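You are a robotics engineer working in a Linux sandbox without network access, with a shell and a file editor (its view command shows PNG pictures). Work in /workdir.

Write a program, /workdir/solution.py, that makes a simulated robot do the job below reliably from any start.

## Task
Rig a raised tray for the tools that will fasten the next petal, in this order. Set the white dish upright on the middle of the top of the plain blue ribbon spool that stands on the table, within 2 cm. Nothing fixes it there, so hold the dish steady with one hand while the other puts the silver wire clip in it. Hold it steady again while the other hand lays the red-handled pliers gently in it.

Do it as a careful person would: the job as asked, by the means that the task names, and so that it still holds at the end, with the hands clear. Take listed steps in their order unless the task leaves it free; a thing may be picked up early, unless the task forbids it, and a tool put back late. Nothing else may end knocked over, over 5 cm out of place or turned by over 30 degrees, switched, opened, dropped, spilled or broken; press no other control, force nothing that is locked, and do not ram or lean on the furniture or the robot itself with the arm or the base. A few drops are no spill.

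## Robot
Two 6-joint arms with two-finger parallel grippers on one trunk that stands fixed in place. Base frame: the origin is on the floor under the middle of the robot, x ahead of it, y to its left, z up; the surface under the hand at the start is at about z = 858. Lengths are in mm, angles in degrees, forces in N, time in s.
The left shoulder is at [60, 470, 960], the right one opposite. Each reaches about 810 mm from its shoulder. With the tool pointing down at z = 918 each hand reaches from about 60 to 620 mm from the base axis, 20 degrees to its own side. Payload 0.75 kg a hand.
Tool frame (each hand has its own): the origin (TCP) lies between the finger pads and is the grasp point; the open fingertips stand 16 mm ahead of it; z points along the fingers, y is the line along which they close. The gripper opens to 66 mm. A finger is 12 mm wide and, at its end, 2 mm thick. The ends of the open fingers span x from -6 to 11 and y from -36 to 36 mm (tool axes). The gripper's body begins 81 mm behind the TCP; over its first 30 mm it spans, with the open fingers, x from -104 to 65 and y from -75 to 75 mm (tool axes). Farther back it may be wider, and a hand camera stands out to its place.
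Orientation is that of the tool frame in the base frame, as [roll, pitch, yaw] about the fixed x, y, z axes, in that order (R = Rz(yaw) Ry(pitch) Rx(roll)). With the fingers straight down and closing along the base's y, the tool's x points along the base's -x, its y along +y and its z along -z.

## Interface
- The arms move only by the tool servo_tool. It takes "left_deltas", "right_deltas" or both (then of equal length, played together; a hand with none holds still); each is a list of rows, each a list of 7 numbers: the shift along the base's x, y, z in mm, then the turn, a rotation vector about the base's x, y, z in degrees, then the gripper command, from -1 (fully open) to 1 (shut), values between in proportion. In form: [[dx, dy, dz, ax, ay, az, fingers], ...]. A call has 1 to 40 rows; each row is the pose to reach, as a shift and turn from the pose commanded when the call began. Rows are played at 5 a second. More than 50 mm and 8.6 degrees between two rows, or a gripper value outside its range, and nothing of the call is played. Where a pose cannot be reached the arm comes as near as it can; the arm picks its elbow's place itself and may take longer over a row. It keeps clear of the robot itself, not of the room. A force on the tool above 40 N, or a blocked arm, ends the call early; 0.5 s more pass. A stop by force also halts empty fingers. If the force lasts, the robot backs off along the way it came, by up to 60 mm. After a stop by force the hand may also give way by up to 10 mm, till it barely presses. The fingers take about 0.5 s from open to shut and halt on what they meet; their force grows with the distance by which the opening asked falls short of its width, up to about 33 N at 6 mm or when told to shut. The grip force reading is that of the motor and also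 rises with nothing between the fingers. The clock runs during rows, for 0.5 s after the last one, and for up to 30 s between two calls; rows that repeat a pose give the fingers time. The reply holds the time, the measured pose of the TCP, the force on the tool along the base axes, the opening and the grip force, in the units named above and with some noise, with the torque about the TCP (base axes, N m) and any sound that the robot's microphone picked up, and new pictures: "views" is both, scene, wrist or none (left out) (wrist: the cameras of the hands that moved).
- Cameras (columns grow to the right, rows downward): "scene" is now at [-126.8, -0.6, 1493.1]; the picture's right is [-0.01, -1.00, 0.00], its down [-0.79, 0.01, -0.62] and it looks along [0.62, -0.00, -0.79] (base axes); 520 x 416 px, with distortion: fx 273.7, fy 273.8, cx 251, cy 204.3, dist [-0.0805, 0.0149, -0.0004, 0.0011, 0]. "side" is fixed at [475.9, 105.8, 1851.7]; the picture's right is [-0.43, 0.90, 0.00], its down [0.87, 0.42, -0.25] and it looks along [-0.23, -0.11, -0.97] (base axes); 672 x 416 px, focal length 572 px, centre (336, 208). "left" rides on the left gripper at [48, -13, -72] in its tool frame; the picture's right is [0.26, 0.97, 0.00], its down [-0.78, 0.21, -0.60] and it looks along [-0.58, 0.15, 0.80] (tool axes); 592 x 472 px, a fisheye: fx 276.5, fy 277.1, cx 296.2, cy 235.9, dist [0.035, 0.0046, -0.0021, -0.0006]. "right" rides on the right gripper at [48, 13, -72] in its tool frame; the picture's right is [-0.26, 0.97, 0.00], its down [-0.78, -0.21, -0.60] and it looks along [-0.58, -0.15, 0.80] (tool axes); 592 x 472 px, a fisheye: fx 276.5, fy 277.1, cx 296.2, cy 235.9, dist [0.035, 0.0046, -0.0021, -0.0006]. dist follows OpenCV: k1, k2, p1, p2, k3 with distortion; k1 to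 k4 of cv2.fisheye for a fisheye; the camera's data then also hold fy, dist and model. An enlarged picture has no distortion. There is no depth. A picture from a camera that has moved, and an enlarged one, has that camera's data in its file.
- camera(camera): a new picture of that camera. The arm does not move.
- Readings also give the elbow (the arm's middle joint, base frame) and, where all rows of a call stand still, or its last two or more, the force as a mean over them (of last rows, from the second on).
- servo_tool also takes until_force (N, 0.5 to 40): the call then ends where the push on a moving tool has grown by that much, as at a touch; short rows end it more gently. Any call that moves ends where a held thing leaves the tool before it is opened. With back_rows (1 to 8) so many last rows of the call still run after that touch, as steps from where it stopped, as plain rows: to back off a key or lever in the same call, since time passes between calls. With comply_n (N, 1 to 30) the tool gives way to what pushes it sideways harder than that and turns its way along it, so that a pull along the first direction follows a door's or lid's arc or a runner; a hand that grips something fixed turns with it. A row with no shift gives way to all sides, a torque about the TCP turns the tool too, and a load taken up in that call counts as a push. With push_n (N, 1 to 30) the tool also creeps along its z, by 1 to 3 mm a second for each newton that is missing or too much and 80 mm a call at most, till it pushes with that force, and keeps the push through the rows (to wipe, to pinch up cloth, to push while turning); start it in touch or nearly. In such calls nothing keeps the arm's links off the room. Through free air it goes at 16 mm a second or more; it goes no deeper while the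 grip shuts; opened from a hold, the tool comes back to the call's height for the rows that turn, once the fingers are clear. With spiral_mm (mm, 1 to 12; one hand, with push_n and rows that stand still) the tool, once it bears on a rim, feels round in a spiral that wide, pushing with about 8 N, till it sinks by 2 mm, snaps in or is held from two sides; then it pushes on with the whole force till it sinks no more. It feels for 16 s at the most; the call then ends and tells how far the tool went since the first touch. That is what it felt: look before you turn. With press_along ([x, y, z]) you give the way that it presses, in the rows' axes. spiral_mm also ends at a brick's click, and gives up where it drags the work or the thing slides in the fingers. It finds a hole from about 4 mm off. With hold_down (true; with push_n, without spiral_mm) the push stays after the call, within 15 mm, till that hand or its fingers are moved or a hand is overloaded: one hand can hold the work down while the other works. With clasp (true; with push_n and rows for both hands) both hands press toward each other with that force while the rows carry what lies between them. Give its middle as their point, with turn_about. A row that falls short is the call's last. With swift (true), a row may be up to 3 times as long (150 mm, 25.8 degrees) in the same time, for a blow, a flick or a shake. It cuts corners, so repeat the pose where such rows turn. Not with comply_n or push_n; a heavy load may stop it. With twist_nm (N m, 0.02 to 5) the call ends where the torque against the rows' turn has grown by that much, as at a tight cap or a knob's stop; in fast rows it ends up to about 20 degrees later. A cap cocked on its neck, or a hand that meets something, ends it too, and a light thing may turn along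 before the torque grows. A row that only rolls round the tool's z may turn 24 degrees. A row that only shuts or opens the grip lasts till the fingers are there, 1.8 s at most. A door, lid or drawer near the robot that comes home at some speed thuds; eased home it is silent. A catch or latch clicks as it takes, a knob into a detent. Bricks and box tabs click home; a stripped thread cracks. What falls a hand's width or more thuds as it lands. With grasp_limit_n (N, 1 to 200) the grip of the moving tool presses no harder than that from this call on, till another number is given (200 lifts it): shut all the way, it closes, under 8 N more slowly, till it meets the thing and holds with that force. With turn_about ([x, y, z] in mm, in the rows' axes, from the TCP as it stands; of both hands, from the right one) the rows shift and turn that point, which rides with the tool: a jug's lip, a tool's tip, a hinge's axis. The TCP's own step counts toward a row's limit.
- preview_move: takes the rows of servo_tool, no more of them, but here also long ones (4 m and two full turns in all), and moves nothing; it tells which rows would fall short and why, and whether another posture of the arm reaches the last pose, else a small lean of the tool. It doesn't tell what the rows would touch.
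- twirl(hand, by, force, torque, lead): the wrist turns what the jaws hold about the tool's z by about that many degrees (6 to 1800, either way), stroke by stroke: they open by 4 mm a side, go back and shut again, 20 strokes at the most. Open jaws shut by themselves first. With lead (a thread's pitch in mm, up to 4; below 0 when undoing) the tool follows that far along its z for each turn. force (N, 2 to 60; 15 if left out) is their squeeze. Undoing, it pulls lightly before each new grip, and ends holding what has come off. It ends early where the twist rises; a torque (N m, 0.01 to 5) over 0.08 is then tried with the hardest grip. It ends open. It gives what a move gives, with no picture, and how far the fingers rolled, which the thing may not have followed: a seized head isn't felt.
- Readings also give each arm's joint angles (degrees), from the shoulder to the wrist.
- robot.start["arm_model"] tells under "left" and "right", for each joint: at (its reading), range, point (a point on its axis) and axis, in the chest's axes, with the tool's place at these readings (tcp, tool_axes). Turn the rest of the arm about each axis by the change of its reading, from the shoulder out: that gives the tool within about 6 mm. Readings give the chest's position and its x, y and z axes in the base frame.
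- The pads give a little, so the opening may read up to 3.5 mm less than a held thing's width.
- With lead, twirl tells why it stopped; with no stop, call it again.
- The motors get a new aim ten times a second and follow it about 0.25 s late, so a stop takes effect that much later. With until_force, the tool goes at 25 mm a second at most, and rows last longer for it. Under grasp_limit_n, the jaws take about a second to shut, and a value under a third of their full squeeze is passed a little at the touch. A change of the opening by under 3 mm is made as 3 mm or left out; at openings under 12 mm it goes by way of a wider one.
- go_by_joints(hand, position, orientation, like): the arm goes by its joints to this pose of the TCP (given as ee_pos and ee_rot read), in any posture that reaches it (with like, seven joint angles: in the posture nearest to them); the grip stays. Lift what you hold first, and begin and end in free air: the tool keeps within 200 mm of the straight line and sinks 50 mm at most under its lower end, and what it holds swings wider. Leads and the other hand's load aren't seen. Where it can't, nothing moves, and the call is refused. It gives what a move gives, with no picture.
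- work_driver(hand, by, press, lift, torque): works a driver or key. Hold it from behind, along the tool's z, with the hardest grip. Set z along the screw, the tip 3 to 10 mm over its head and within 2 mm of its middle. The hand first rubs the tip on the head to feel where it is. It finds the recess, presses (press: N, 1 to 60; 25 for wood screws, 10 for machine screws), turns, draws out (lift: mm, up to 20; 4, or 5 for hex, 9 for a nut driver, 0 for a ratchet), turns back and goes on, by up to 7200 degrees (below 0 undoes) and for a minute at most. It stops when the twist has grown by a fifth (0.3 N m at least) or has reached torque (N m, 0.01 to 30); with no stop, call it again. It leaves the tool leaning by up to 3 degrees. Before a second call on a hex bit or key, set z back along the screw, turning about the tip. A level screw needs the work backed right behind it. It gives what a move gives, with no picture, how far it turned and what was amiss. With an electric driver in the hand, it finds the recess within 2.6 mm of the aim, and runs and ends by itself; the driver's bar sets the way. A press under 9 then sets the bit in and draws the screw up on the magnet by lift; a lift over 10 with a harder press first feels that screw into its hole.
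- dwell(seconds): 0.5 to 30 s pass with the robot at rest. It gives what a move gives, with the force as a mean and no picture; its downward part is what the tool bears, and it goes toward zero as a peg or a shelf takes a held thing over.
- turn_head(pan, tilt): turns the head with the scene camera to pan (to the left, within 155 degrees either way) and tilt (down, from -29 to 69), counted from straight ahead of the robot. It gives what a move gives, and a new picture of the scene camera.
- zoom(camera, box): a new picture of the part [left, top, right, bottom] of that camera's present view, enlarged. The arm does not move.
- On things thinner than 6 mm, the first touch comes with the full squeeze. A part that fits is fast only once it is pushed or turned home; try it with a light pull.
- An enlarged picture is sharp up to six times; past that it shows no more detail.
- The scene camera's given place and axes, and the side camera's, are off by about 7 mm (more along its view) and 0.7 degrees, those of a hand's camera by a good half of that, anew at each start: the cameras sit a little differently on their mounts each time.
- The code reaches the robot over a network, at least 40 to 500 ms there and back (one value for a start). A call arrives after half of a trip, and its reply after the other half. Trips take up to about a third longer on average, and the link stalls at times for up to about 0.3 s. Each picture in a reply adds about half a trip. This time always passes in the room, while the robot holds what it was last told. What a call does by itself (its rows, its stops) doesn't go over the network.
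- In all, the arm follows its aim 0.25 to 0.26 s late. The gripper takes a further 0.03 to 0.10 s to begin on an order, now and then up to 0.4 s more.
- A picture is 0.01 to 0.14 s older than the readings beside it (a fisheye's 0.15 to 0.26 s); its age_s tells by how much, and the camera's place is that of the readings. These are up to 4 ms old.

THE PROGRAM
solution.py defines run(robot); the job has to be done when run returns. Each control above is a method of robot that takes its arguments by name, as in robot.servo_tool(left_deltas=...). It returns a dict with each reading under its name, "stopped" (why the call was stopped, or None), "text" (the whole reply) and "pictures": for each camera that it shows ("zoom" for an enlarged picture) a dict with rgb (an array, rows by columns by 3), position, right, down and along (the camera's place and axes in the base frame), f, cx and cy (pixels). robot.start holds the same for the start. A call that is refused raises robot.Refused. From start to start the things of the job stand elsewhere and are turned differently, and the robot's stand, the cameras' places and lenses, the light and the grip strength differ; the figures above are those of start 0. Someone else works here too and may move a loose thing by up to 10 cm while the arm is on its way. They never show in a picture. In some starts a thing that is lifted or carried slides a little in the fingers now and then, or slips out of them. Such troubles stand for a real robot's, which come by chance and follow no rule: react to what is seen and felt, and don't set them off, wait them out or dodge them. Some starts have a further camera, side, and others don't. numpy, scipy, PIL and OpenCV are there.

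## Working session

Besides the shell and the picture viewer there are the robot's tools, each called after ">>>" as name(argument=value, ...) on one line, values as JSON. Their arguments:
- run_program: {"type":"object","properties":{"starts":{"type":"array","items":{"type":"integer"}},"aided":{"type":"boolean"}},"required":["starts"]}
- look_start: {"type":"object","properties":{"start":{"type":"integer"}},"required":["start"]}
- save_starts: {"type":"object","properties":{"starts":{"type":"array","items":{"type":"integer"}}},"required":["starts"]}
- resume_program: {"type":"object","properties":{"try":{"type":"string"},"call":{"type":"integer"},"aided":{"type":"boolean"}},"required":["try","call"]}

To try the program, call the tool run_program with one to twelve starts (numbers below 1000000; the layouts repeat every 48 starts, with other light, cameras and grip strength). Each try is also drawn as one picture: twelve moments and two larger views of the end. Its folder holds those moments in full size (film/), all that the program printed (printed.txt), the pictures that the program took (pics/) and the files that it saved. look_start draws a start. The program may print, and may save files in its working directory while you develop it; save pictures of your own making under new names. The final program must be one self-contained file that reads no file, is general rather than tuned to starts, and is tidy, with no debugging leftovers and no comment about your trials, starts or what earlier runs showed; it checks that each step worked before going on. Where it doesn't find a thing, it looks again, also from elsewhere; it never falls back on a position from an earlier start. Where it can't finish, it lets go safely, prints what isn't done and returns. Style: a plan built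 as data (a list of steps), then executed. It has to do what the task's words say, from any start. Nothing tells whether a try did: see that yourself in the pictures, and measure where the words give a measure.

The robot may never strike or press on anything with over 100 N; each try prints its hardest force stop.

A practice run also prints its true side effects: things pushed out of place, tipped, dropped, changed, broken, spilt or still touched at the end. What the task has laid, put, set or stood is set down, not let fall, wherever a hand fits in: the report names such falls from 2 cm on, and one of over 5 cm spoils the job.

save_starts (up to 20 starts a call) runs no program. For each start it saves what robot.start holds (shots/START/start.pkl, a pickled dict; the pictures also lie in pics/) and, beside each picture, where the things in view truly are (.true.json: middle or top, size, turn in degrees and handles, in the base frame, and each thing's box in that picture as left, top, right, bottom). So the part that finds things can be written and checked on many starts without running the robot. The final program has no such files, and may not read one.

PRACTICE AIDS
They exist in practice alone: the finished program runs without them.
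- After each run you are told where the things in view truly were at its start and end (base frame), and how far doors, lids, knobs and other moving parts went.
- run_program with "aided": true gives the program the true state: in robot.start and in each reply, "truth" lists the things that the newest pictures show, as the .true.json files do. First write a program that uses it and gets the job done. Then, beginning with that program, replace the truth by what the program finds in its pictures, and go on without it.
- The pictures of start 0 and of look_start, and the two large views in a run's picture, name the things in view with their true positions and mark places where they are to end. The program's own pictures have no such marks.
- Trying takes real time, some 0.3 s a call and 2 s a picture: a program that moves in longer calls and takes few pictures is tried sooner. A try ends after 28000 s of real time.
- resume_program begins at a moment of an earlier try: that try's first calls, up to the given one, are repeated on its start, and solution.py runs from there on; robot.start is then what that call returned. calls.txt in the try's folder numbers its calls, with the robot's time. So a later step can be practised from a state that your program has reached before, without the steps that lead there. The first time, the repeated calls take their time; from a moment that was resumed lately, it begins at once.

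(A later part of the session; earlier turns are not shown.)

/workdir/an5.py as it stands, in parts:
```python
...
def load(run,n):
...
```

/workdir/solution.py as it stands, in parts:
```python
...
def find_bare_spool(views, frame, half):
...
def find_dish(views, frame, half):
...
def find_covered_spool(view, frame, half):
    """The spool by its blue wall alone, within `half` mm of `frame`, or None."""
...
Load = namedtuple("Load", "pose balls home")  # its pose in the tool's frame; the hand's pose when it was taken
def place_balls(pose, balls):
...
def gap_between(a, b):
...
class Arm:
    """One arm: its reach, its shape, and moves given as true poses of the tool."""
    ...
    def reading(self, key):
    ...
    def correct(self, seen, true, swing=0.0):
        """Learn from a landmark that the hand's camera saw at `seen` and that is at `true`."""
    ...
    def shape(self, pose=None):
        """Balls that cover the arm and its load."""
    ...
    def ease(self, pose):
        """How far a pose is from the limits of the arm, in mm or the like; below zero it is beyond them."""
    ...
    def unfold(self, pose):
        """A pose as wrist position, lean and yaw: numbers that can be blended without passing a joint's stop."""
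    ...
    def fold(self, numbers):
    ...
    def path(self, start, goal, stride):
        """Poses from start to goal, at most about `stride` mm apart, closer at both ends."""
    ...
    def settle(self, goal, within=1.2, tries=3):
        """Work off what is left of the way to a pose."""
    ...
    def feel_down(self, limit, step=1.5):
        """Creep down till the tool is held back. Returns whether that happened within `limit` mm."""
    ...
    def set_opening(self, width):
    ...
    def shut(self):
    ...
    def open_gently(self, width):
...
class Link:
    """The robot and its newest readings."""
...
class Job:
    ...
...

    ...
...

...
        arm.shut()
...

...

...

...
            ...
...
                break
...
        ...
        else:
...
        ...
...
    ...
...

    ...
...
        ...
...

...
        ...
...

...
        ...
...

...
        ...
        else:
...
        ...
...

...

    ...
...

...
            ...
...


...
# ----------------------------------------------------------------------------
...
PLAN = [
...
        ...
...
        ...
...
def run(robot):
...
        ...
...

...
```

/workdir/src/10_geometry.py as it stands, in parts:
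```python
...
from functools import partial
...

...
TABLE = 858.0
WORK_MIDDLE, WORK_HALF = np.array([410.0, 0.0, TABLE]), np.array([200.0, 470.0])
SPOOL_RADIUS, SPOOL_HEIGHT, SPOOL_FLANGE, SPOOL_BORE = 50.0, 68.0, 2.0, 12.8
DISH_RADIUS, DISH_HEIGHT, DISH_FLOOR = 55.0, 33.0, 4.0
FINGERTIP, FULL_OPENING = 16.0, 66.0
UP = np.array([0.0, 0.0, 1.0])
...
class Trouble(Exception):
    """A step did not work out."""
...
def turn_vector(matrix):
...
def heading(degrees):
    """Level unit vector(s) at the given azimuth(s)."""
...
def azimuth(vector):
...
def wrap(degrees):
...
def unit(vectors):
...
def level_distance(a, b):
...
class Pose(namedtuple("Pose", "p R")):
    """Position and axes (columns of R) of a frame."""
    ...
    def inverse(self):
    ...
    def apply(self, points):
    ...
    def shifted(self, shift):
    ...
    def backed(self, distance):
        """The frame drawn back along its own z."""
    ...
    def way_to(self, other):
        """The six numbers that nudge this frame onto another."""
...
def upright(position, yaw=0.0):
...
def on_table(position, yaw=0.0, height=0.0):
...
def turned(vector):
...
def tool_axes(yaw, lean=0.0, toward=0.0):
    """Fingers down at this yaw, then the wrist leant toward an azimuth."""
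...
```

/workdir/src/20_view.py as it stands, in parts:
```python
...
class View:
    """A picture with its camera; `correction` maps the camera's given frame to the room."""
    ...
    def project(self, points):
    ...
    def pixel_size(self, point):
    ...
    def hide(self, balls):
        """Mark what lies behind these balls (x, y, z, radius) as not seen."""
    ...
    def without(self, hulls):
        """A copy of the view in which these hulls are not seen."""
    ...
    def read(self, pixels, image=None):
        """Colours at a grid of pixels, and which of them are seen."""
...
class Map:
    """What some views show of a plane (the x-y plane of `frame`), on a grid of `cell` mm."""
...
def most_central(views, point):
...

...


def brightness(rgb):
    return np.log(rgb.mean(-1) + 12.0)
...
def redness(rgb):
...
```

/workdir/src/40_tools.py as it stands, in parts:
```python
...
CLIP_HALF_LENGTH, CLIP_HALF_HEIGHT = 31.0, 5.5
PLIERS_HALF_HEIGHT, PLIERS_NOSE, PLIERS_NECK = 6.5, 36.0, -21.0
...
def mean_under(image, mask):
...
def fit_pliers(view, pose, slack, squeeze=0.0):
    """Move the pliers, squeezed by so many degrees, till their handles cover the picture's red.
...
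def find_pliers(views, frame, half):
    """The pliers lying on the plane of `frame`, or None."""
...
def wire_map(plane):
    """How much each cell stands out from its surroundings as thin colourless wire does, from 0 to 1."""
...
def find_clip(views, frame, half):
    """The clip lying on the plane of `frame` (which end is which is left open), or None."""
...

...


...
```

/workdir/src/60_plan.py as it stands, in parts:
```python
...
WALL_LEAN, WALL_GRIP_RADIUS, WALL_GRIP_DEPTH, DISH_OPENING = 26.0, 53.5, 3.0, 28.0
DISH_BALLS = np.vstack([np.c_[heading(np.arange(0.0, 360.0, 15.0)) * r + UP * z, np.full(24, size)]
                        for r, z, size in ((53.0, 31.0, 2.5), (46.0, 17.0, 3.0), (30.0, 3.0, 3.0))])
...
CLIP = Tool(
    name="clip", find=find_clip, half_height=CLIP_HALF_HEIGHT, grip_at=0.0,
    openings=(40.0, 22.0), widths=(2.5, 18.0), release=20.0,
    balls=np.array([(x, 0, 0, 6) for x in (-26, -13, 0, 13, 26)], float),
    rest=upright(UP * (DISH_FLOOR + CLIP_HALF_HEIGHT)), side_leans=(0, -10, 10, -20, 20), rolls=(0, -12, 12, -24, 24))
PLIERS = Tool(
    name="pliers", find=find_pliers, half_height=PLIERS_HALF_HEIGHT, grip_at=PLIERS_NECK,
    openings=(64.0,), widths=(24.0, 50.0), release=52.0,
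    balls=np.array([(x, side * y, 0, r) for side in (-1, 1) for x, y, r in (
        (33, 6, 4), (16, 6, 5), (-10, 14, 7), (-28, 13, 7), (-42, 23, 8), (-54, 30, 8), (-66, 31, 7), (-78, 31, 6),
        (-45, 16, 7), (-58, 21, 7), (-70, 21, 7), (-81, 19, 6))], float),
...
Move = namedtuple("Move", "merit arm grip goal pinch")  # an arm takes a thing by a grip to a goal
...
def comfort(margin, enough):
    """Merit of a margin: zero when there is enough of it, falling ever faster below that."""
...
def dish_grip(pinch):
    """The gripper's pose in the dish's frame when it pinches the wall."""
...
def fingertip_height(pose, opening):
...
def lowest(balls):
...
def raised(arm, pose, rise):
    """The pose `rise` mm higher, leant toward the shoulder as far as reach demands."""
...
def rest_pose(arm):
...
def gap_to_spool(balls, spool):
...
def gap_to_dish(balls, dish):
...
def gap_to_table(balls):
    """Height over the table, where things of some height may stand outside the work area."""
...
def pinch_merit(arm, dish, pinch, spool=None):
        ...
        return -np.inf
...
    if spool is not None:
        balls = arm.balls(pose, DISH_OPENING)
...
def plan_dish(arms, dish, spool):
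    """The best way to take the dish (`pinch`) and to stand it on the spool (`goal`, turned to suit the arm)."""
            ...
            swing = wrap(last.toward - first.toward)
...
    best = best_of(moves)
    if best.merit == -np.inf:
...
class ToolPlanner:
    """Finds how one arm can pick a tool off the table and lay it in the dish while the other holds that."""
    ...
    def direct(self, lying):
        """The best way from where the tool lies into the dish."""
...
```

```bash
cd /workdir && ls src && python3 - <<'E'
s=open('src/60_plan.py').read()
s=s.replace('''    merit = comfort(ease, 20.0) - 0.5 * pinch.flip - (pinch.slant / 30.0) ** 2
''','''    merit = comfort(ease, 20.0) + comfort(ease, 70.0) / 20.0 - 0.5 * pinch.flip - (pinch.slant / 30.0) ** 2
''')
s=s.replace('''            moves.append(Move(take + put - abs(swing) / 200.0, arm, None, swing, first))
''','''            merit = take + put - abs(swing) / 200.0 - level_distance(arm.shoulder, dish.p) / 200.0
            moves.append(Move(merit, arm, None, swing, first))
''')
open('src/60_plan.py','w').write(s)
E
cat > src/70_room.py <<'E'
# ----------------------------------------------------------------------------
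# The room: where things are, and ways between them
# ----------------------------------------------------------------------------
ROOM_WANTED = np.array([18.0, 28.0, 35.0, 0.0])  # to the table, to spool and dish, to the other arm, to the reach's end
HEAD_LOOKS = (  # pan, tilt, and the middles of the close-ups
    (0.0, 50.0, [(405.0, y) for y in (-290.0, 0.0, 290.0)]),
    (18.0, 44.0, [(x, y) for x in (300.0, 520.0) for y in (120.0, 380.0)]),
    (-18.0, 44.0, [(x, y) for x in (300.0, 520.0) for y in (-120.0, -380.0)]))
HAND_LOOKS = ((330.0, 280.0), (500.0, 280.0), (500.0, 100.0), (350.0, 60.0))  # of the left hand; the right mirrors them


def pillar_points(foot, radius, height):
    ring = heading(np.arange(0.0, 360.0, 15.0)) * radius
    return foot.apply(np.vstack([ring + UP * z for z in np.linspace(0.0, height, 3)]))


def bare_spots(views):
    """Places on the table with nothing in sight within a tool's length."""
    plane = Map(views, upright(WORK_MIDDLE), WORK_HALF, 3.0)
    ground = cv2.medianBlur(np.clip(plane.rgb, 0, 255).astype(np.uint8), 41).astype(np.float32)
    odd = np.abs(plane.rgb - ground).mean(-1) > 0.35 * (ground.mean(-1) + 25.0)
    odd &= cv2.dilate(redness(plane.rgb), np.ones((31, 31), np.uint8)) < 0.6
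    disc = cv2.getStructuringElement(cv2.MORPH_ELLIPSE, (51, 51))
    bare = mean_under((plane.seen & ~odd).astype(np.float32), disc) > 0.97
    return plane.points[::14, ::14][bare[::14, ::14]]


class Room:
    """What is known of the things, the head that looks for them, and safe ways for the arms."""

    def __init__(self, link, arms):
        self.link, self.arms = link, arms
        self.spool = self.dish = None
        self.head_picture = None
        self.head_shift = np.zeros(3)
        self.overview = []

    @property
    def stacked(self):
        return self.dish is not None and self.dish.p[2] > TABLE + SPOOL_HEIGHT / 2

    def hulls(self):
        """Points around the spool and the dish, as far as they are known."""
        things = ((self.spool, SPOOL_RADIUS, SPOOL_HEIGHT), (self.dish, DISH_RADIUS, DISH_HEIGHT))
        return [pillar_points(foot, radius + 4.0, height + 3.0) for foot, radius, height in things if foot]

    def aim_head(self, pan, tilt):
        self.head_picture = self.link.call("turn_head", pan=pan, tilt=tilt)["pictures"]["scene"]

    def close_up(self, point, half):
        """An enlarged view of the head's camera, `half` mm to each side of a point."""
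        wide = View(self.head_picture, upright(self.head_shift))
        size = half / wide.pixel_size(point) * np.array([1.0, 0.8])
        middle = np.clip(wide.project(point), size, wide.free.shape[::-1] - size)
        box = [int(edge) for edge in np.r_[middle - size, middle + size]]
        view = View(self.link.call("zoom", camera="scene", box=box)["pictures"]["zoom"], upright(self.head_shift))
        for arm in self.arms:
            view.hide(arm.shape() + [0, 0, 0, 8.0])
        return view

    def head_look(self, pan, tilt, middles):
        self.aim_head(pan, tilt)
        return [self.close_up(on_table(middle).p, 195.0) for middle in middles]

    def vantages(self):
        """Views of the table: first the head's overview, then from elsewhere."""
        yield self.overview
        for look in HEAD_LOOKS[1:]:
            views = self.head_look(*look)
            self.aim_head(*HEAD_LOOKS[0][:2])
            yield views
        for arm in self.arms:
            for x, y in HAND_LOOKS:
                middle = np.array([x, y * arm.side, TABLE + 165.0])
                away = azimuth(middle - arm.shoulder)
                self.travel(arm, raised(arm, Pose(middle, tool_axes(away, 10.0, away + 180.0)), 0.0))
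                yield [arm.look()]
            self.travel(arm, rest_pose(arm))

    def search(self, name, find):
        """Look for a thing from one vantage after the other."""
        for views in self.vantages():
            found = find(views)
            if found is not None:
                self.withdraw()
                return found
        raise Trouble(f"the {name} is nowhere to be seen")

    def level_head(self, view, spool):
        """Slide the head's camera along its line of sight till the spool that it sees stands on the table."""
        ray = spool.p - view.pose.p
        shift = ray * (TABLE - spool.p[2]) / ray[2]
        self.head_shift = self.head_shift + shift
        for other in self.overview:
            other.pose = other.pose.shifted(shift)
        return on_table(spool.p + shift)

    def spot_spool(self):
        """Look closely for the bare spool near where it was. Returns whether it is there."""
        view = self.close_up(self.spool.p + UP * SPOOL_HEIGHT / 2, 150.0)
        spool = find_bare_spool([view], self.spool, 170.0)
        if spool is not None:
            self.spool = on_table(onto_level(view, spool.p, TABLE))
        return spool is not None

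    def spot_stack(self):
        """Look for the dish on top of the spool. Returns whether it is there."""
        top = self.spool.shifted(UP * SPOOL_HEIGHT)
        dish = find_dish(self.overview, top, 170.0)
        if dish is None or abs(dish.p[2] - top.p[2]) > 16.0:
            return False
        view = self.close_up(dish.p, 110.0)
        dish = fit_outline(view, dish, dish_outline)[0]
        middle = onto_level(view, dish.apply(UP * DISH_HEIGHT), top.p[2] + DISH_HEIGHT)
        spool = find_covered_spool(view, on_table(middle), 45.0)
        if spool is None:
            return False
        self.spool = on_table(onto_level(view, spool.apply(UP * SPOOL_HEIGHT / 2), TABLE + SPOOL_HEIGHT / 2))
        self.dish = Pose(middle - dish.R[:, 2] * DISH_HEIGHT, dish.R if dish.tilt > 8.0 else np.eye(3))
        return True

    def survey(self):
        """Clear the head's view and find the spool and the dish."""
        self.withdraw()
        self.overview = self.head_look(*HEAD_LOOKS[0])
        if self.spool is not None and self.spot_stack():
            return
        whole = upright(WORK_MIDDLE), WORK_HALF + SPOOL_HEIGHT
        spool = find_bare_spool(self.overview, *whole)
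        if spool is not None and self.spool is None:
            self.spool = self.level_head(most_central(self.overview, spool.p), spool)
        else:
            self.spool = on_table((spool or self.search("spool", lambda views: find_bare_spool(views, *whole))).p)
        self.dish = None
        hulls = self.hulls()
        dish = self.search("dish", lambda views: find_dish([view.without(hulls) for view in views], *whole))
        self.dish = on_table(dish.p)

    def find_on_table(self, tool, views):
        """A tool that lies on the table, or None. The pliers' steel is not to be taken for the clip."""
        whole = upright(WORK_MIDDLE), WORK_HALF
        views = [view.without(self.hulls()) for view in views]
        pliers = find_pliers(views, *whole)
        if tool is PLIERS:
            return pliers
        hulls = [pliers.apply(list(product((-95.0, PLIERS_NOSE + 8.0), (-24.0, 24.0), (-8.0, 8.0))))] if pliers else []
        return find_clip([view.without(hulls) for view in views], *whole)

    def margins(self, arm, pose, other):
        balls = arm.shape(pose)
        gaps = [gap_to_spool(balls, self.spool)] if self.spool else []
        gaps += [gap_to_dish(balls, self.dish)] if self.dish else []
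        return np.array([gap_to_table(balls), min(gaps, default=np.inf), gap_between(balls, other), arm.ease(pose)])

    def routes(self, arm, goal):
        """Lists of stops on the way to a goal, the lowest and shortest first."""
        def at_least(pose, height):
            rise = TABLE + height - lowest(arm.shape(pose))
            return raised(arm, pose, rise) if rise > 3.0 else pose

        start = arm.pose
        first, last = arm.unfold(start), arm.unfold(goal)
        floor = lowest(arm.shape(start))
        yield [goal]
        for height in (45.0, 95.0, 130.0, 165.0, 210.0):
            for share in (0.8, 0.65, 0.5, 0.35, 0.2) if arm.load and floor < TABLE + 60.0 else ():
                climb = arm.fold(first + share * (last - first))
                climb = climb.shifted(UP * (floor - lowest(arm.shape(climb))))
                yield [climb, at_least(climb, height), at_least(goal, height), goal]
            yield [at_least(start, height), at_least(goal, height), goal]
        yield [at_least(start, 150.0), rest_pose(arm), at_least(goal, 150.0), goal]

    def travel(self, arm, goal):
        """Take an arm to a pose, clear of the table, the things and the other arm."""
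        other = arm.other.shape()
        needed = np.min([ROOM_WANTED, self.margins(arm, arm.pose, other), self.margins(arm, goal, other)], 0) - 3.0
        best, least = None, 10.0
        for stops in self.routes(arm, goal):
            legs = [(a, b) for a, b in zip([arm.pose] + stops, stops) if np.abs(a.way_to(b)).max() > 2.0]
            poses = [pose for leg in legs for pose in arm.path(*leg, 30.0)] + [goal]
            shortfall = np.max([needed - self.margins(arm, pose, other) for pose in poses])
            if shortfall < least - 1.0:
                best, least = legs, shortfall
            if least <= 1.0:
                break
        if best is None:
            raise Trouble(f"the {arm.name} arm finds no clear way")
        for _, stop in best:
            arm.move(stop, 18.0 if arm.load else 28.0)

    def withdraw(self):
        """Both arms to their places of rest, the one farther from the spool first."""
        middle = self.spool.p if self.spool else WORK_MIDDLE
        for arm in sorted(self.arms, key=lambda arm: -np.linalg.norm(arm.pose.p - middle)):
            if np.linalg.norm(arm.pose.p - rest_pose(arm).p) > 25.0:
                self.travel(arm, rest_pose(arm))


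E
cat > src/80_job.py <<'E'
# ----------------------------------------------------------------------------
# The steps of the job
# ----------------------------------------------------------------------------
CENTRED_WITHIN = 13.0
PLIERS_SQUEEZE = 16.5


class Job:
    def __init__(self, robot):
        self.link = Link(robot)
        self.arms = left, right = Arm(self.link, "left"), Arm(self.link, "right")
        left.other, right.other = right, left
        self.room = Room(self.link, self.arms)
        self.wall_offset = {}  # per arm: where its camera sees a pinched wall, along the line of closing
        self.offered = set()  # tools that have been brought over the dish
        self.detours = {CLIP.name: 0, PLIERS.name: 0}
        self.lying = self.move = None

    # -- What is done --------------------------------------------------------
    def dish_is_set(self):
        room = self.room
        return room.stacked and room.dish.tilt < 8.0 and level_distance(room.dish.p, room.spool.p) < CENTRED_WITHIN

    def is_in_dish(self, tool):
        if tool.name not in self.offered or not self.room.stacked:
            return False
        dish = self.room.dish
        view = self.room.close_up(dish.p + UP * 20.0, 110.0)
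        if shows_pliers_in(view, dish):
            return tool is PLIERS or self.room.find_on_table(CLIP, self.room.overview) is None
        return tool is CLIP and shows_clip_in(view, dish)

    # -- Gauging the hands ---------------------------------------------------
    def gauge_hands(self):
        """Learn how each hand truly stands, from two looks at the spool."""
        room = self.room
        for arm in [arm for arm in self.arms if not arm.gauged and not room.stacked]:
            toward = azimuth(arm.shoulder - room.spool.p)
            middle = Pose(room.spool.p + UP * SPOOL_HEIGHT, tool_axes(toward + 180.0, 30.0, toward)).backed(105.0)
            sightings = []
            for aside in (-40.0, 40.0):
                room.travel(arm, raised(arm, middle.shifted(heading(toward + 90.0) * aside * arm.side), 0.0))
                seen = find_bare_spool([arm.look()], room.spool, 90.0)
                if seen is None:
                    raise Trouble(f"the {arm.name} hand does not see the spool")
                sightings.append((arm.pose.p, seen))
            (hand_a, seen_a), (hand_b, seen_b) = sightings
            if max(level_distance(seen_a.p, seen_b.p), level_distance(seen_b.p, room.spool.p) / 3.0) > 12.0:
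                raise Trouble("the spool is not where it was")
            step = hand_b - hand_a
            arm.correct(seen_b, room.spool, wrap(azimuth(step) - azimuth(step + seen_a.p - seen_b.p)))
            room.travel(arm, rest_pose(arm))
            before = room.spool
            if not room.spot_spool() or level_distance(before.p, room.spool.p) > 5.0:
                raise Trouble("the spool is not where it was")
            arm.gauged = True

    # -- The dish ------------------------------------------------------------
    def sight_dish(self, arm, view):
        """Bring an arm's idea of where the standing dish is in line with its camera."""
        room = self.room
        seen = find_dish([view], room.dish, 95.0)
        if seen is None or level_distance(seen.p, room.dish.p) > 30.0:
            raise Trouble("the dish is not where it was")
        if not room.stacked:
            room.dish = on_table(seen.p)
        arm.correct(seen, room.dish)

    def pinch_dish(self, arm, pinch):
        room, grip = self.room, dish_grip(pinch)
        grip = grip.shifted(grip.R[:, 1] * self.wall_offset.get(arm, 0.0))
        arm.set_opening(DISH_OPENING)
        room.travel(arm, raised(arm, (room.dish @ grip).backed(45.0), 22.0))
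        self.sight_dish(arm, arm.look())
        arm.move((room.dish @ grip).backed(34.0), 10.0)
        self.sight_dish(arm, arm.look())
        pose = room.dish @ grip
        arm.way_out = pose.backed(42.0)
        arm.move(pose.backed(24.0), 6.0)
        arm.settle(pose.backed(24.0), 2.0, 2)
        arm.move(pose, 5.0)
        arm.shut()
        if not 0.7 < arm.opening < 9.0:
            raise Trouble(f"the {arm.name} hand missed the wall of the dish")

    def dish_in_hand(self, arm, view):
        """See how the dish sits in the fingers."""
        expected = arm.pose @ arm.load.pose
        seen = find_dish([view], expected, 85.0)
        if seen is None or arm.opening < 0.7:
            raise Trouble("the dish is not in the fingers")
        arm.load = arm.load._replace(pose=arm.pose.inverse() @ seen)

    def take_dish(self):
        room = self.room
        self.move = move = plan_dish(self.arms, room.dish, room.spool)
        if move.arm is None:
            raise Trouble("the dish is out of reach")
        arm = move.arm
        self.pinch_dish(arm, move.pinch)
        arm.load, room.dish = Load(move.grip.inverse(), DISH_BALLS, arm.pose), None
        arm.move(raised(arm, arm.pose, 26.0), 8.0)
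        self.dish_in_hand(arm, arm.look())
        wall = arm.load.pose.apply(heading(move.pinch.toward) * WALL_GRIP_RADIUS + UP * DISH_HEIGHT)
        self.wall_offset[arm] = -float(np.clip(wall[1], -5.0, 5.0))

    def set_dish(self):
        room, arm = self.room, self.move.arm

        def hand_pose(rise):
            top = on_table(room.spool.p, self.move.goal.yaw, SPOOL_HEIGHT + rise)
            return top @ arm.load.pose.inverse()

        for _ in range(3):
            room.travel(arm, raised(arm, hand_pose(0.0), 22.0))
            view = arm.look()
            self.dish_in_hand(arm, view)
            seen = find_covered_spool(view, room.spool, 45.0)
            if seen is not None and level_distance(seen.p, room.spool.p) < 25.0:
                break
            room.travel(arm, raised(arm, arm.load.home, 26.0))
            if not room.spot_spool():
                raise Trouble("the spool is not where it was")
        else:
            raise Trouble("the spool is not under the dish")
        arm.correct(upright(seen.p), room.spool)
        arm.move(hand_pose(12.0), 6.0)
        arm.settle(hand_pose(12.0), 2.0, 2)
        view = arm.look()
        self.dish_in_hand(arm, view)
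        seen = find_covered_spool(view, room.spool, 20.0)
        if seen is None:
            raise Trouble("the spool is not under the dish")
        arm.correct(upright(seen.p), room.spool)
        arm.move(hand_pose(7.0), 4.0)
        arm.feel_down(arm.pose.p[2] - hand_pose(-2.0).p[2])
        arm.load, room.dish = None, room.spool.shifted(UP * SPOOL_HEIGHT)
        arm.way_out = arm.pose.backed(42.0)

    def hold_dish(self):
        """The free hand takes hold of the dish, once the hand with the tool is out of its way."""
        room, arm = self.room, self.move.arm
        hold = room.dish @ dish_grip(self.move.pinch)
        needs = np.vstack([arm.other.balls(pose) for pose in (hold, raised(arm.other, hold.backed(45.0), 60.0))])
        outward = unit((rest_pose(arm).p - arm.pose.p) * [1.0, 1.0, 0.0])
        for distance in np.arange(0.0, 260.0, 40.0):
            waiting = arm.pose.shifted(outward * distance)
            if gap_between(arm.shape(waiting), needs) > 50.0:
                break
        room.travel(arm, waiting)
        self.pinch_dish(arm.other, self.move.pinch)

    def release_dish(self):
        for arm in self.arms:
            if arm.way_out is not None and arm.load is None:
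                arm.open_gently(20.0)
                arm.move(arm.way_out, 6.0)
                arm.way_out = None

    # -- The tools -----------------------------------------------------------
    def choose_way(self, tool):
        """Find the tool and settle on a way into the dish, first putting it down more handily if need be."""
        room = self.room
        self.lying = room.search(tool.name, partial(room.find_on_table, tool))
        planner = ToolPlanner(self.arms, tool, room.spool, room.dish)
        self.move = planner.direct(self.lying)
        if self.move.merit < -7.0 and self.detours[tool.name] < 3:
            views = [view.without(room.hulls()) for view in room.overview]
            detour = planner.detour(self.lying, bare_spots(views))
            if detour.merit > self.move.merit + 3.0:
                self.move = detour
                self.take_tool(tool)
                self.put_down(detour.arm, detour.goal @ detour.arm.load.pose.inverse())
                self.detours[tool.name] += 1
                room.survey()
                return self.choose_way(tool)
        if self.move.arm is None:
            raise Trouble(f"no hand can take the {tool.name} to the dish")

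    def sight_tool(self, arm, tool):
        """See the tool from close by. Returns by how much it lies off where it was thought to."""
        expected = self.lying
        seen = tool.find([arm.look().without(self.room.hulls())], on_table(expected.p), 95.0)
        if seen is not None and tool is CLIP and abs(wrap(seen.yaw - expected.yaw)) > 90.0:
            seen = seen @ turned(UP * 180.0)
        if seen is None or level_distance(seen.p, expected.p) > 30.0 or abs(wrap(seen.yaw - expected.yaw)) > 22.0:
            raise Trouble(f"the {tool.name} is not where it was")
        arm.true_shift = arm.true_shift + UP * (TABLE + tool.half_height - seen.p[2])
        self.lying = on_table(seen.p, seen.yaw, tool.half_height)

    def touch_table(self, arm, pose):
        """Bring the fingertips down to the table, under a pose of the hand."""
        pose = pose.shifted(UP * (TABLE - fingertip_height(pose, arm.opening)))
        arm.move(pose.shifted(UP * 11.0), 6.0)
        if not arm.feel_down(26.0):
            raise Trouble(f"the {arm.name} hand does not feel the table")
        arm.true_shift = arm.true_shift + UP * np.clip(pose.p[2] - arm.pose.p[2], -8.0, 12.0)

    def take_tool(self, tool):
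        room, arm, grip = self.room, self.move.arm, self.move.grip
        arm.set_opening(tool.openings[0])
        room.travel(arm, raised(arm, self.lying @ grip, 65.0))
        self.sight_tool(arm, tool)
        for _ in range(3):
            arm.move((self.lying @ grip).shifted(UP * 30.0), 10.0)
            self.sight_tool(arm, tool)
            arm.way_out = (self.lying @ grip).shifted(UP * 32.0)
            self.touch_table(arm, self.lying @ grip)
            self.sight_tool(arm, tool)
            miss = (self.lying.inverse() @ arm.pose).way_to(grip)
            if abs(miss[0]) < 5.0 and abs(miss[1]) < 7.0 and abs(miss[2]) < 7.0 and abs(miss[5]) < 9.0:
                break
        else:
            raise Trouble(f"the fingers do not get round the {tool.name}")
        for opening in tool.openings[1:]:
            arm.move(arm.pose.shifted(UP * 2.0), 4.0)
            arm.set_opening(opening)
            if abs(grip.R[2, 1]) > 0.05:
                self.touch_table(arm, arm.pose)
        arm.move(arm.pose.shifted(UP * (TABLE + 0.5 - fingertip_height(arm.pose, arm.opening))), 4.0)
        arm.shut()
        if not tool.widths[0] < arm.opening < tool.widths[1]:
            raise Trouble(f"the {arm.name} hand missed the {tool.name}")
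        in_hand = arm.pose.inverse() @ self.lying
        in_hand = Pose(in_hand.p - in_hand.R[:, 1] * (in_hand.p[1] / in_hand.R[1, 1]) * 0.8, grip.R.T)
        arm.load, arm.way_out = Load(in_hand, tool.balls, arm.pose), None
        arm.move(raised(arm, arm.pose, 32.0), 8.0)
        self.tool_in_hand(arm, tool, arm.look())

    def tool_in_hand(self, arm, tool, view):
        """Check that the tool is still held, and see how the pliers sit in the fingers."""
        if not tool.widths[0] < arm.opening < tool.widths[1]:
            raise Trouble(f"the {tool.name} is not in the fingers")
        if tool is PLIERS:
            seen, match = fit_pliers(view, arm.pose @ arm.load.pose, [6.0, 6.0, 6.0, 4.0, 4.0, 4.0], PLIERS_SQUEEZE)
            if match > 0.7:
                arm.load = arm.load._replace(pose=arm.pose.inverse() @ seen)

    def lay_tool(self, tool):
        room, arm, goal = self.room, self.move.arm, self.move.goal
        clear = room.dish.p[2] + DISH_HEIGHT - lowest(place_balls(goal, tool.balls))

        def hand_pose():
            return goal @ arm.load.pose.inverse()

        self.offered.add(tool.name)
        room.travel(arm, raised(arm, hand_pose(), clear + 22.0))
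        view = arm.look()
        self.tool_in_hand(arm, tool, view)
        view.hide(arm.shape()[len(arm.balls()):] + [0, 0, 0, 3.0])
        self.sight_dish(arm, view)
        arm.way_out = raised(arm, hand_pose(), clear + 15.0)
        arm.move(raised(arm, hand_pose(), clear + 4.0), 6.0)
        arm.move(hand_pose().shifted(UP * 12.0), 5.0)
        arm.feel_down(18.0)
        arm.load = None
        arm.open_gently(max(tool.release, arm.opening + 10.0))
        arm.move(arm.way_out, 6.0)
        arm.way_out = None
        room.travel(arm, rest_pose(arm))

    def put_down(self, arm, pose):
        """Set what the hand carries down at a pose of the hand, and let go of it."""
        self.room.travel(arm, raised(arm, pose, 28.0))
        arm.move(pose.shifted(UP * 12.0), 6.0)
        arm.feel_down(24.0)
        arm.load = None
        arm.open_gently(min(arm.opening + 22.0, FULL_OPENING))
        arm.move(raised(arm, arm.pose.backed(10.0), 30.0), 8.0)
        arm.way_out = None

    def let_go_safely(self):
        """After trouble: put back what is still carried, then free both hands, the one at the dish last."""
        for arm in sorted(self.arms, key=lambda arm: (arm.load is None, arm.opening < 9.0)):
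            try:
                if arm.load and arm.opening > 0.7:
                    if arm.way_out is not None:
                        arm.move(arm.way_out, 6.0)
                    self.put_down(arm, arm.load.home)
                elif arm.load:
                    arm.load = None
                    arm.move(raised(arm, arm.pose, 40.0), 8.0)
                elif arm.way_out is not None:
                    if arm.opening > 0.7:
                        arm.open_gently(min(arm.opening + 17.0, FULL_OPENING) if arm.grip > 0.9 else arm.opening)
                    arm.move(arm.way_out, 6.0)
                arm.way_out = None
            except Trouble as trouble:
                print(f"While letting go: {trouble}.")


# ----------------------------------------------------------------------------
# The plan
# ----------------------------------------------------------------------------
Stage = namedtuple("Stage", "aim is_done steps")
PLAN = [
    Stage("the dish stands on the middle of the spool", Job.dish_is_set, [
        Job.gauge_hands,
        Job.take_dish,
        Job.set_dish,
        Job.release_dish]),
    Stage("the clip is in the dish", partial(Job.is_in_dish, tool=CLIP), [
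        partial(Job.choose_way, tool=CLIP),
        partial(Job.take_tool, tool=CLIP),
        Job.hold_dish,
        partial(Job.lay_tool, tool=CLIP),
        Job.release_dish]),
    Stage("the pliers lie in the dish", partial(Job.is_in_dish, tool=PLIERS), [
        partial(Job.choose_way, tool=PLIERS),
        partial(Job.take_tool, tool=PLIERS),
        Job.hold_dish,
        partial(Job.lay_tool, tool=PLIERS),
        Job.release_dish]),
]
ROUNDS = 14


def run(robot):
    """Look what is done, work through the first stage that is not, and so on till all are."""
    job = Job(robot)
    to_do = PLAN
    for rounds_left in range(ROUNDS, -1, -1):
        try:
            job.room.survey()
            to_do = list(dropwhile(lambda stage: stage.is_done(job), PLAN))
            if not to_do or not rounds_left:
                break
            for step in to_do[0].steps:
                step(job)
        except Trouble as trouble:
            print(f"Trouble: {trouble}.")
            job.let_go_safely()
    for stage in to_do:
        print(f"Not done: {stage.aim}.")
    if not to_do:
        print("Done: the dish stands on the spool with the clip and the pliers in it.")
E
python3 - <<'E'
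s=open('/workdir/src/10_geometry.py').read()
s=s.replace("from itertools import product","from itertools import dropwhile, product")
open('/workdir/src/10_geometry.py','w').write(s)
s=open('/workdir/src/20_view.py').read()
s=s.replace('''def brightness(rgb):''','''def onto_level(view, point, height):
    """Where the line of sight to a point passes this height."""
    ray = point - view.pose.p
    return point + ray * (height - point[2]) / ray[2]


def brightness(rgb):''')
open('/workdir/src/20_view.py','w').write(s)
s=open('/workdir/src/40_tools.py').read()
s=s.rstrip('\n')+'''


def shows_clip_in(view, dish):
    """Whether there is wire on the dish's white floor."""
    plane = Map([view], dish.shifted(UP * (DISH_FLOOR + CLIP_HALF_HEIGHT)), 60.0, 0.7)
    inside = np.linalg.norm(plane.points - plane.frame.p, axis=-1) < 30.0
    return float(np.sum(wire_map(plane) * inside)) * plane.cell ** 2 > 40.0


def shows_pliers_in(view, dish):
    """Whether the pliers' handles begin well inside the dish's rim."""
    plane = Map([view], dish.shifted(UP * DISH_HEIGHT), 60.0, 1.0)
    inside = np.linalg.norm(plane.points - plane.frame.p, axis=-1) < 44.0
    return float(np.sum(redness(plane.rgb) * inside)) * plane.cell ** 2 > 250.0


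'''
open('/workdir/src/40_tools.py','w').write(s)
E
cat > src/dev_common.py <<'E'


# ---- development instrumentation ----
import pickle, time, traceback
np.set_printoptions(linewidth=200,suppress=True,precision=1)
_out=open('dev.txt','w'); _L=[None]; _N=[0]; LOG=[]; _T={}
def say(*a):
    print('%3d %5.0f'%(_N[0],_L[0].readings.get('time_s',0) if _L[0] else 0),*a,file=_out); _out.flush()
NAMES={'sprinkle dish':'dish','spare plain ribbon spool':'spool','wire clip':'clip','needle nose pliers':'pliers'}
def fmt(x):
    if isinstance(x,Move): return 'None' if x.arm is None else f'Move({x.merit:.1f} {x.arm.name} z={x.grip.R[:,2].round(2).tolist()} f{int(x.grip.R[0,0]>0)} goal={fmt(x.goal)} {x.pinch and [float(v) for v in x.pinch]})'
    if isinstance(x,Pose): return f'<{x.p} y{x.yaw:.0f} t{x.tilt:.1f}>'
    if isinstance(x,Arm): return x.name
    if isinstance(x,Tool): return x.name
    if isinstance(x,tuple): return '('+', '.join(fmt(v) for v in x)+')'
    if isinstance(x,(float,np.floating)): return f'{x:.2f}'
    if isinstance(x,(View,list)) or callable(x): return '.'
    return str(x)
_call=Link.call
def call(self,control,**k):
    _L[0]=self; _N[0]+=1
    r=_call(self,control,**k)
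    if r.get('stopped'): say('STOPPED',r['stopped'],r['text'][:400])
    for t in r.get('truth') or []:
        n=NAMES.get(t['name'])
        if n:
            v=(tuple(t['centre']),t['yaw'],t['tilt'])
            if _T.get(n)!=v: _T[n]=v; say('      TRUE',n,*v)
    if 'sound' in r.get('text','').lower() or 'thud' in r.get('text','').lower(): say('SOUND',[l for l in r['text'].split('\n') if 'sound' in l.lower() or 'thud' in l.lower()])
    if _F[0] is not None and control=='servo_tool': a=_F[0]; _F[1].append((a.pose.p.copy(),a.reading('ft_force')[2]))
    return r
Link.call=call
_F=[None,[]]
_feel=Arm.feel_down
def feel(self,limit,**k):
    _F[0]=self; _F[1]=[(self.pose.p.copy(),self.reading('ft_force')[2])]
    try: r=_feel(self,limit,**k)
    finally:
        _F[0]=None; p0=_F[1][0][0]
        say('    feel',self.name,'lim %.1f'%limit,'drift',(self.pose.p-p0)[:2],' '.join('%.1f/%.0f'%(p0[2]-p[2],f) for p,f in _F[1]))
    say('    ->',r); return r
Arm.feel_down=feel
_move=Arm.move
def move(self,goal,stride=25.):
    d=self.pose.way_to(goal); _move(self,goal,stride); e=goal.way_to(self.pose)
    say('    move',self.name,'by %.0f/%.0f'%(np.linalg.norm(d[:3]),np.linalg.norm(d[3:])),'to',goal.p,'err',e[:3],'%.1f'%np.linalg.norm(e[3:]),'ease %.0f'%self.ease(goal),'w',self.opening)
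Arm.move=move
_corr=Arm.correct
def corr(self,seen,true,swing=0.):
    _corr(self,seen,true,swing); say('    correct',self.name,'seen-true',seen.p-true.p,'tilt %.1f'%seen.tilt,'now',self.true_shift,turn_vector(self.true_turn))
Arm.correct=corr
_look=Arm.look
def look(self):
    v=_look(self); LOG.append((_N[0],self.name,tuple(v.pose),np.packbits(v.free>0),tuple(self.pose),self.opening)); say('    look',self.name,fmt(self.pose),'w',self.opening); return v
Arm.look=look
def _wrap(owner,name,enter=False,args=False):
    f=getattr(owner,name) if not isinstance(owner,dict) else owner[name]
    def g(*a,**k):
        if enter: say('>',name,*[fmt(x) for x in a[1:]],*[fmt(x) for x in k.values()])
        t=time.time(); r=f(*a,**k)
        if not enter or r is not None: say('   ',name,*([fmt(x) for x in a[1:]] if args else []),'=',fmt(r),'(%.1fs)'%(time.time()-t) if time.time()-t>2 else '')
        return r
    if isinstance(owner,dict): owner[name]=g
    else: setattr(owner,name,g)
    return f,g
_sub={}
for n in 'find_bare_spool find_dish find_covered_spool fit_pliers find_clip shows_clip_in shows_pliers_in plan_dish'.split(): f,g=_wrap(globals(),n); _sub[f]=g
_fo=fit_outline
def fit_outline(*a,**k):
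    r=_fo(*a,**k); say('      outline',fmt(r)); return r
_bm=best_match
def best_match(*a,**k):
    r=_bm(*a,**k); say('      match',fmt(r)); return r
for n in ('direct','detour'): _wrap(ToolPlanner,n)
for n in 'gauge_hands take_dish set_dish hold_dish release_dish choose_way take_tool lay_tool put_down let_go_safely pinch_dish'.split(): f,g=_wrap(Job,n,True); _sub[f]=g
_sv=Room.survey
def survey(self):
    say('> survey'); _sv(self); say('  spool',fmt(self.spool),'dish',fmt(self.dish),'off %.1f'%level_distance(self.spool.p,self.dish.p),'head',self.head_shift)
Room.survey=survey
for st in PLAN:
    st.steps[:]=[partial(_sub[s.func],**s.keywords) if isinstance(s,partial) else _sub.get(s,s) for s in st.steps]
_print=print
def print(*a,**k):
    _print(*a,**k)
    if 'file' not in k: say('PRINT',*a)
_run=run
def run(robot):
    try: _run(robot)
    except Exception: say(traceback.format_exc()); _print(traceback.format_exc()[-300:])
    finally: pickle.dump(LOG,open('log.pkl','wb'))
E
cat > build.sh <<'E'
#!/bin/bash
cd /workdir
if [ "$1" = final ]; then cat src/[1-9]*.py > solution.py; else cat src/[1-9]*.py src/dev_common.py $1 > solution.py; fi
python3 -c "compile(open('solution.py').read(),'s','exec')" && wc -l solution.py
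E
chmod +x build.sh; ./build.sh; mkdir -p /tmp/x && cd /tmp/x && python3 -c "exec(open('/workdir/solution.py').read()); print('ok',file=__import__('sys').stdout)"
```

```text
10_geometry.py
20_view.py
30_round.py
40_tools.py
50_arm.py
60_plan.py
dev_common.py
1626 solution.py
ok
```

```bash
cd /workdir && wc -l src/*.py
```

```text
  120 src/10_geometry.py
  119 src/20_view.py
  151 src/30_round.py
  135 src/40_tools.py
  262 src/50_arm.py
  215 src/60_plan.py
  198 src/70_room.py
  336 src/80_job.py
   90 src/dev_common.py
 1626 total
```

>>> run_program(starts=[0,22], aided=true)

```text
start 0: the program ran to its end; ended at 1384 s after 611 calls; force stops 0; side effects: none; picture: runs/011_start0/film.png
truly, at the start (base frame, mm): sprinkle dish middle [377.0, -199.0, 875.0], turned -129.0 degrees; spare plain ribbon spool middle [367.0, 39.0, 892.0], turned -179.0 degrees; wire clip middle [250.0, 215.0, 863.0], turned 33.0 degrees; needle nose pliers middle [367.0, 313.0, 864.0], turned 98.0 degrees; wire clip jaw middle [258.0, 210.0, 863.0], turned to -0.0 degrees (shut 0.0, open 30.0); pliers handle middle [408.0, 309.0, 864.0], turned to -0.0 degrees (shut 0.0, open 17.0); left mouse button middle [647.0, 405.0, 884.0], slid to -0.0 (shut 0.0, open 1.0); right mouse button middle [644.0, 433.0, 884.0], slid to -0.0 (shut 0.0, open 1.0)
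truly, at the end (base frame, mm): sprinkle dish middle [368.0, 50.0, 943.0], turned -112.0 degrees; spare plain ribbon spool middle [367.0, 39.0, 892.0], turned -179.0 degrees; wire clip middle [373.0, 54.0, 938.0], turned -57.0 degrees; needle nose pliers middle [379.0, 71.0, 958.0], turned -101.0 degrees; pliers handle middle [341.0, 85.0, 965.0], turned to -0.0 degrees (shut 0.0, open 17.0); wire clip jaw middle [368.0, 46.0, 938.0], turned to -0.0 degrees (shut 0.0, open 30.0)
truly, parts that move: wire clip jaw turns from 0 (shut) to 30 (open) degrees: -0 at the start, -0 to -0 on the way, -0 at the end; pliers handle turns from 0 (shut) to 17 (open) degrees: -0 at the start, -0 to 17 on the way, -0 at the end; left mouse button slides from 0 (shut) to 1 (open) mm: -0 at the start, -0 to -0 on the way, -0 at the end; right mouse button slides from 0 (shut) to 1 (open) mm: -0 at the start, -0 to -0 on the way, -0 at the end; scroll wheel turns from 0 (shut) to 360 (open) degrees: 0 at the start, 0 to 0 on the way, 0 at the end
Trouble: the dish is not where it was.
Trouble: the fingers do not get round the clip.
Trouble: the fingers do not get round the clip.
Trouble: the fingers do not get round the clip.
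Trouble: the right arm was stopped (stopped in row 22 (left hand): the held thing left the tool; the commanded pose is now the measured one).
Trouble: the left arm was stopped (stopped in row 5 (left hand): the held thing left the tool; the commanded pose is now the measured one).
Trouble: the left arm was stopped (stopped in row 5 (left hand): the held thing left the tool; the commanded pose is now the measured one).
Trouble: the left arm was stopped (stopped in row 5 (left hand): the held thing left the tool; the commanded pose is now the measured one).
Trouble: the left arm was stopped (stopped in row 4 (left hand): the held thing left the tool; the commanded pose is now the measured one).
Trouble: the left arm was stopped (stopped in row 17 (left hand): the held thing left the tool; the commanded pose is now the measured one).
Trouble: the left arm was stopped (stopped in row 9 (left hand): the held thing left the tool; the commanded pose is now the measured one).
Not done: the clip is in the dish.
Not done: the pliers lie in the dish.

start 22: the program ran to its end; ended at 933 s after 467 calls; force stops 0; side effects: spare ribbon was pushed out of place; picture: runs/011_start22/film.png
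truly, at the start (base frame, mm): sprinkle dish middle [333.0, -215.0, 875.0], turned -179.0 degrees; spare plain ribbon spool middle [424.0, 99.0, 892.0], turned -175.0 degrees; wire clip middle [318.0, 15.0, 863.0], turned 95.0 degrees; needle nose pliers middle [379.0, 301.0, 864.0], turned 97.0 degrees; wire clip jaw middle [325.0, 20.0, 863.0], turned to -0.0 degrees (shut 0.0, open 30.0); pliers handle middle [420.0, 297.0, 864.0], turned to -0.0 degrees (shut 0.0, open 17.0); left mouse button middle [647.0, 355.0, 884.0], slid to -0.0 (shut 0.0, open 1.0); right mouse button middle [644.0, 383.0, 884.0], slid to -0.0 (shut 0.0, open 1.0)
truly, at the end (base frame, mm): sprinkle dish middle [385.0, 41.0, 875.0], turned -105.0 degrees; spare plain ribbon spool middle [439.0, 153.0, 892.0], turned 165.0 degrees; wire clip middle [324.0, 33.0, 863.0], turned 92.0 degrees; needle nose pliers middle [379.0, 301.0, 864.0], turned 97.0 degrees; pliers handle middle [420.0, 297.0, 864.0], turned to -0.0 degrees (shut 0.0, open 17.0); blue tub lid middle [600.0, 625.0, 916.0], turned -82.0 degrees
truly, parts that move: wire clip jaw turns from 0 (shut) to 30 (open) degrees: -0 at the start, -0 to -0 on the way, -0 at the end; pliers handle turns from 0 (shut) to 17 (open) degrees: -0 at the start, -0 to -0 on the way, -0 at the end; left mouse button slides from 0 (shut) to 1 (open) mm: -0 at the start, -0 to -0 on the way, -0 at the end; right mouse button slides from 0 (shut) to 1 (open) mm: -0 at the start, -0 to -0 on the way, -0 at the end; scroll wheel turns from 0 (shut) to 360 (open) degrees: 0 at the start, 0 to 0 on the way, 0 at the end
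Trouble: the dish is not in the fingers.
Trouble: the dish is not in the fingers.
Trouble: the dish is not in the fingers.
Trouble: the dish is not in the fingers.
Trouble: the dish is not in the fingers.
Trouble: the dish is not in the fingers.
Trouble: the dish is not in the fingers.
Trouble: the dish is not in the fingers.
Trouble: the dish is not in the fingers.
Trouble: the dish is not in the fingers.
Trouble: the dish is not in the fingers.
Trouble: the dish is not in the fingers.
Trouble: the dish is not in the fingers.
Not done: the dish stands on the middle of the spool.
Not done: the clip is in the dish.
Not done: the pliers lie in the dish.
```

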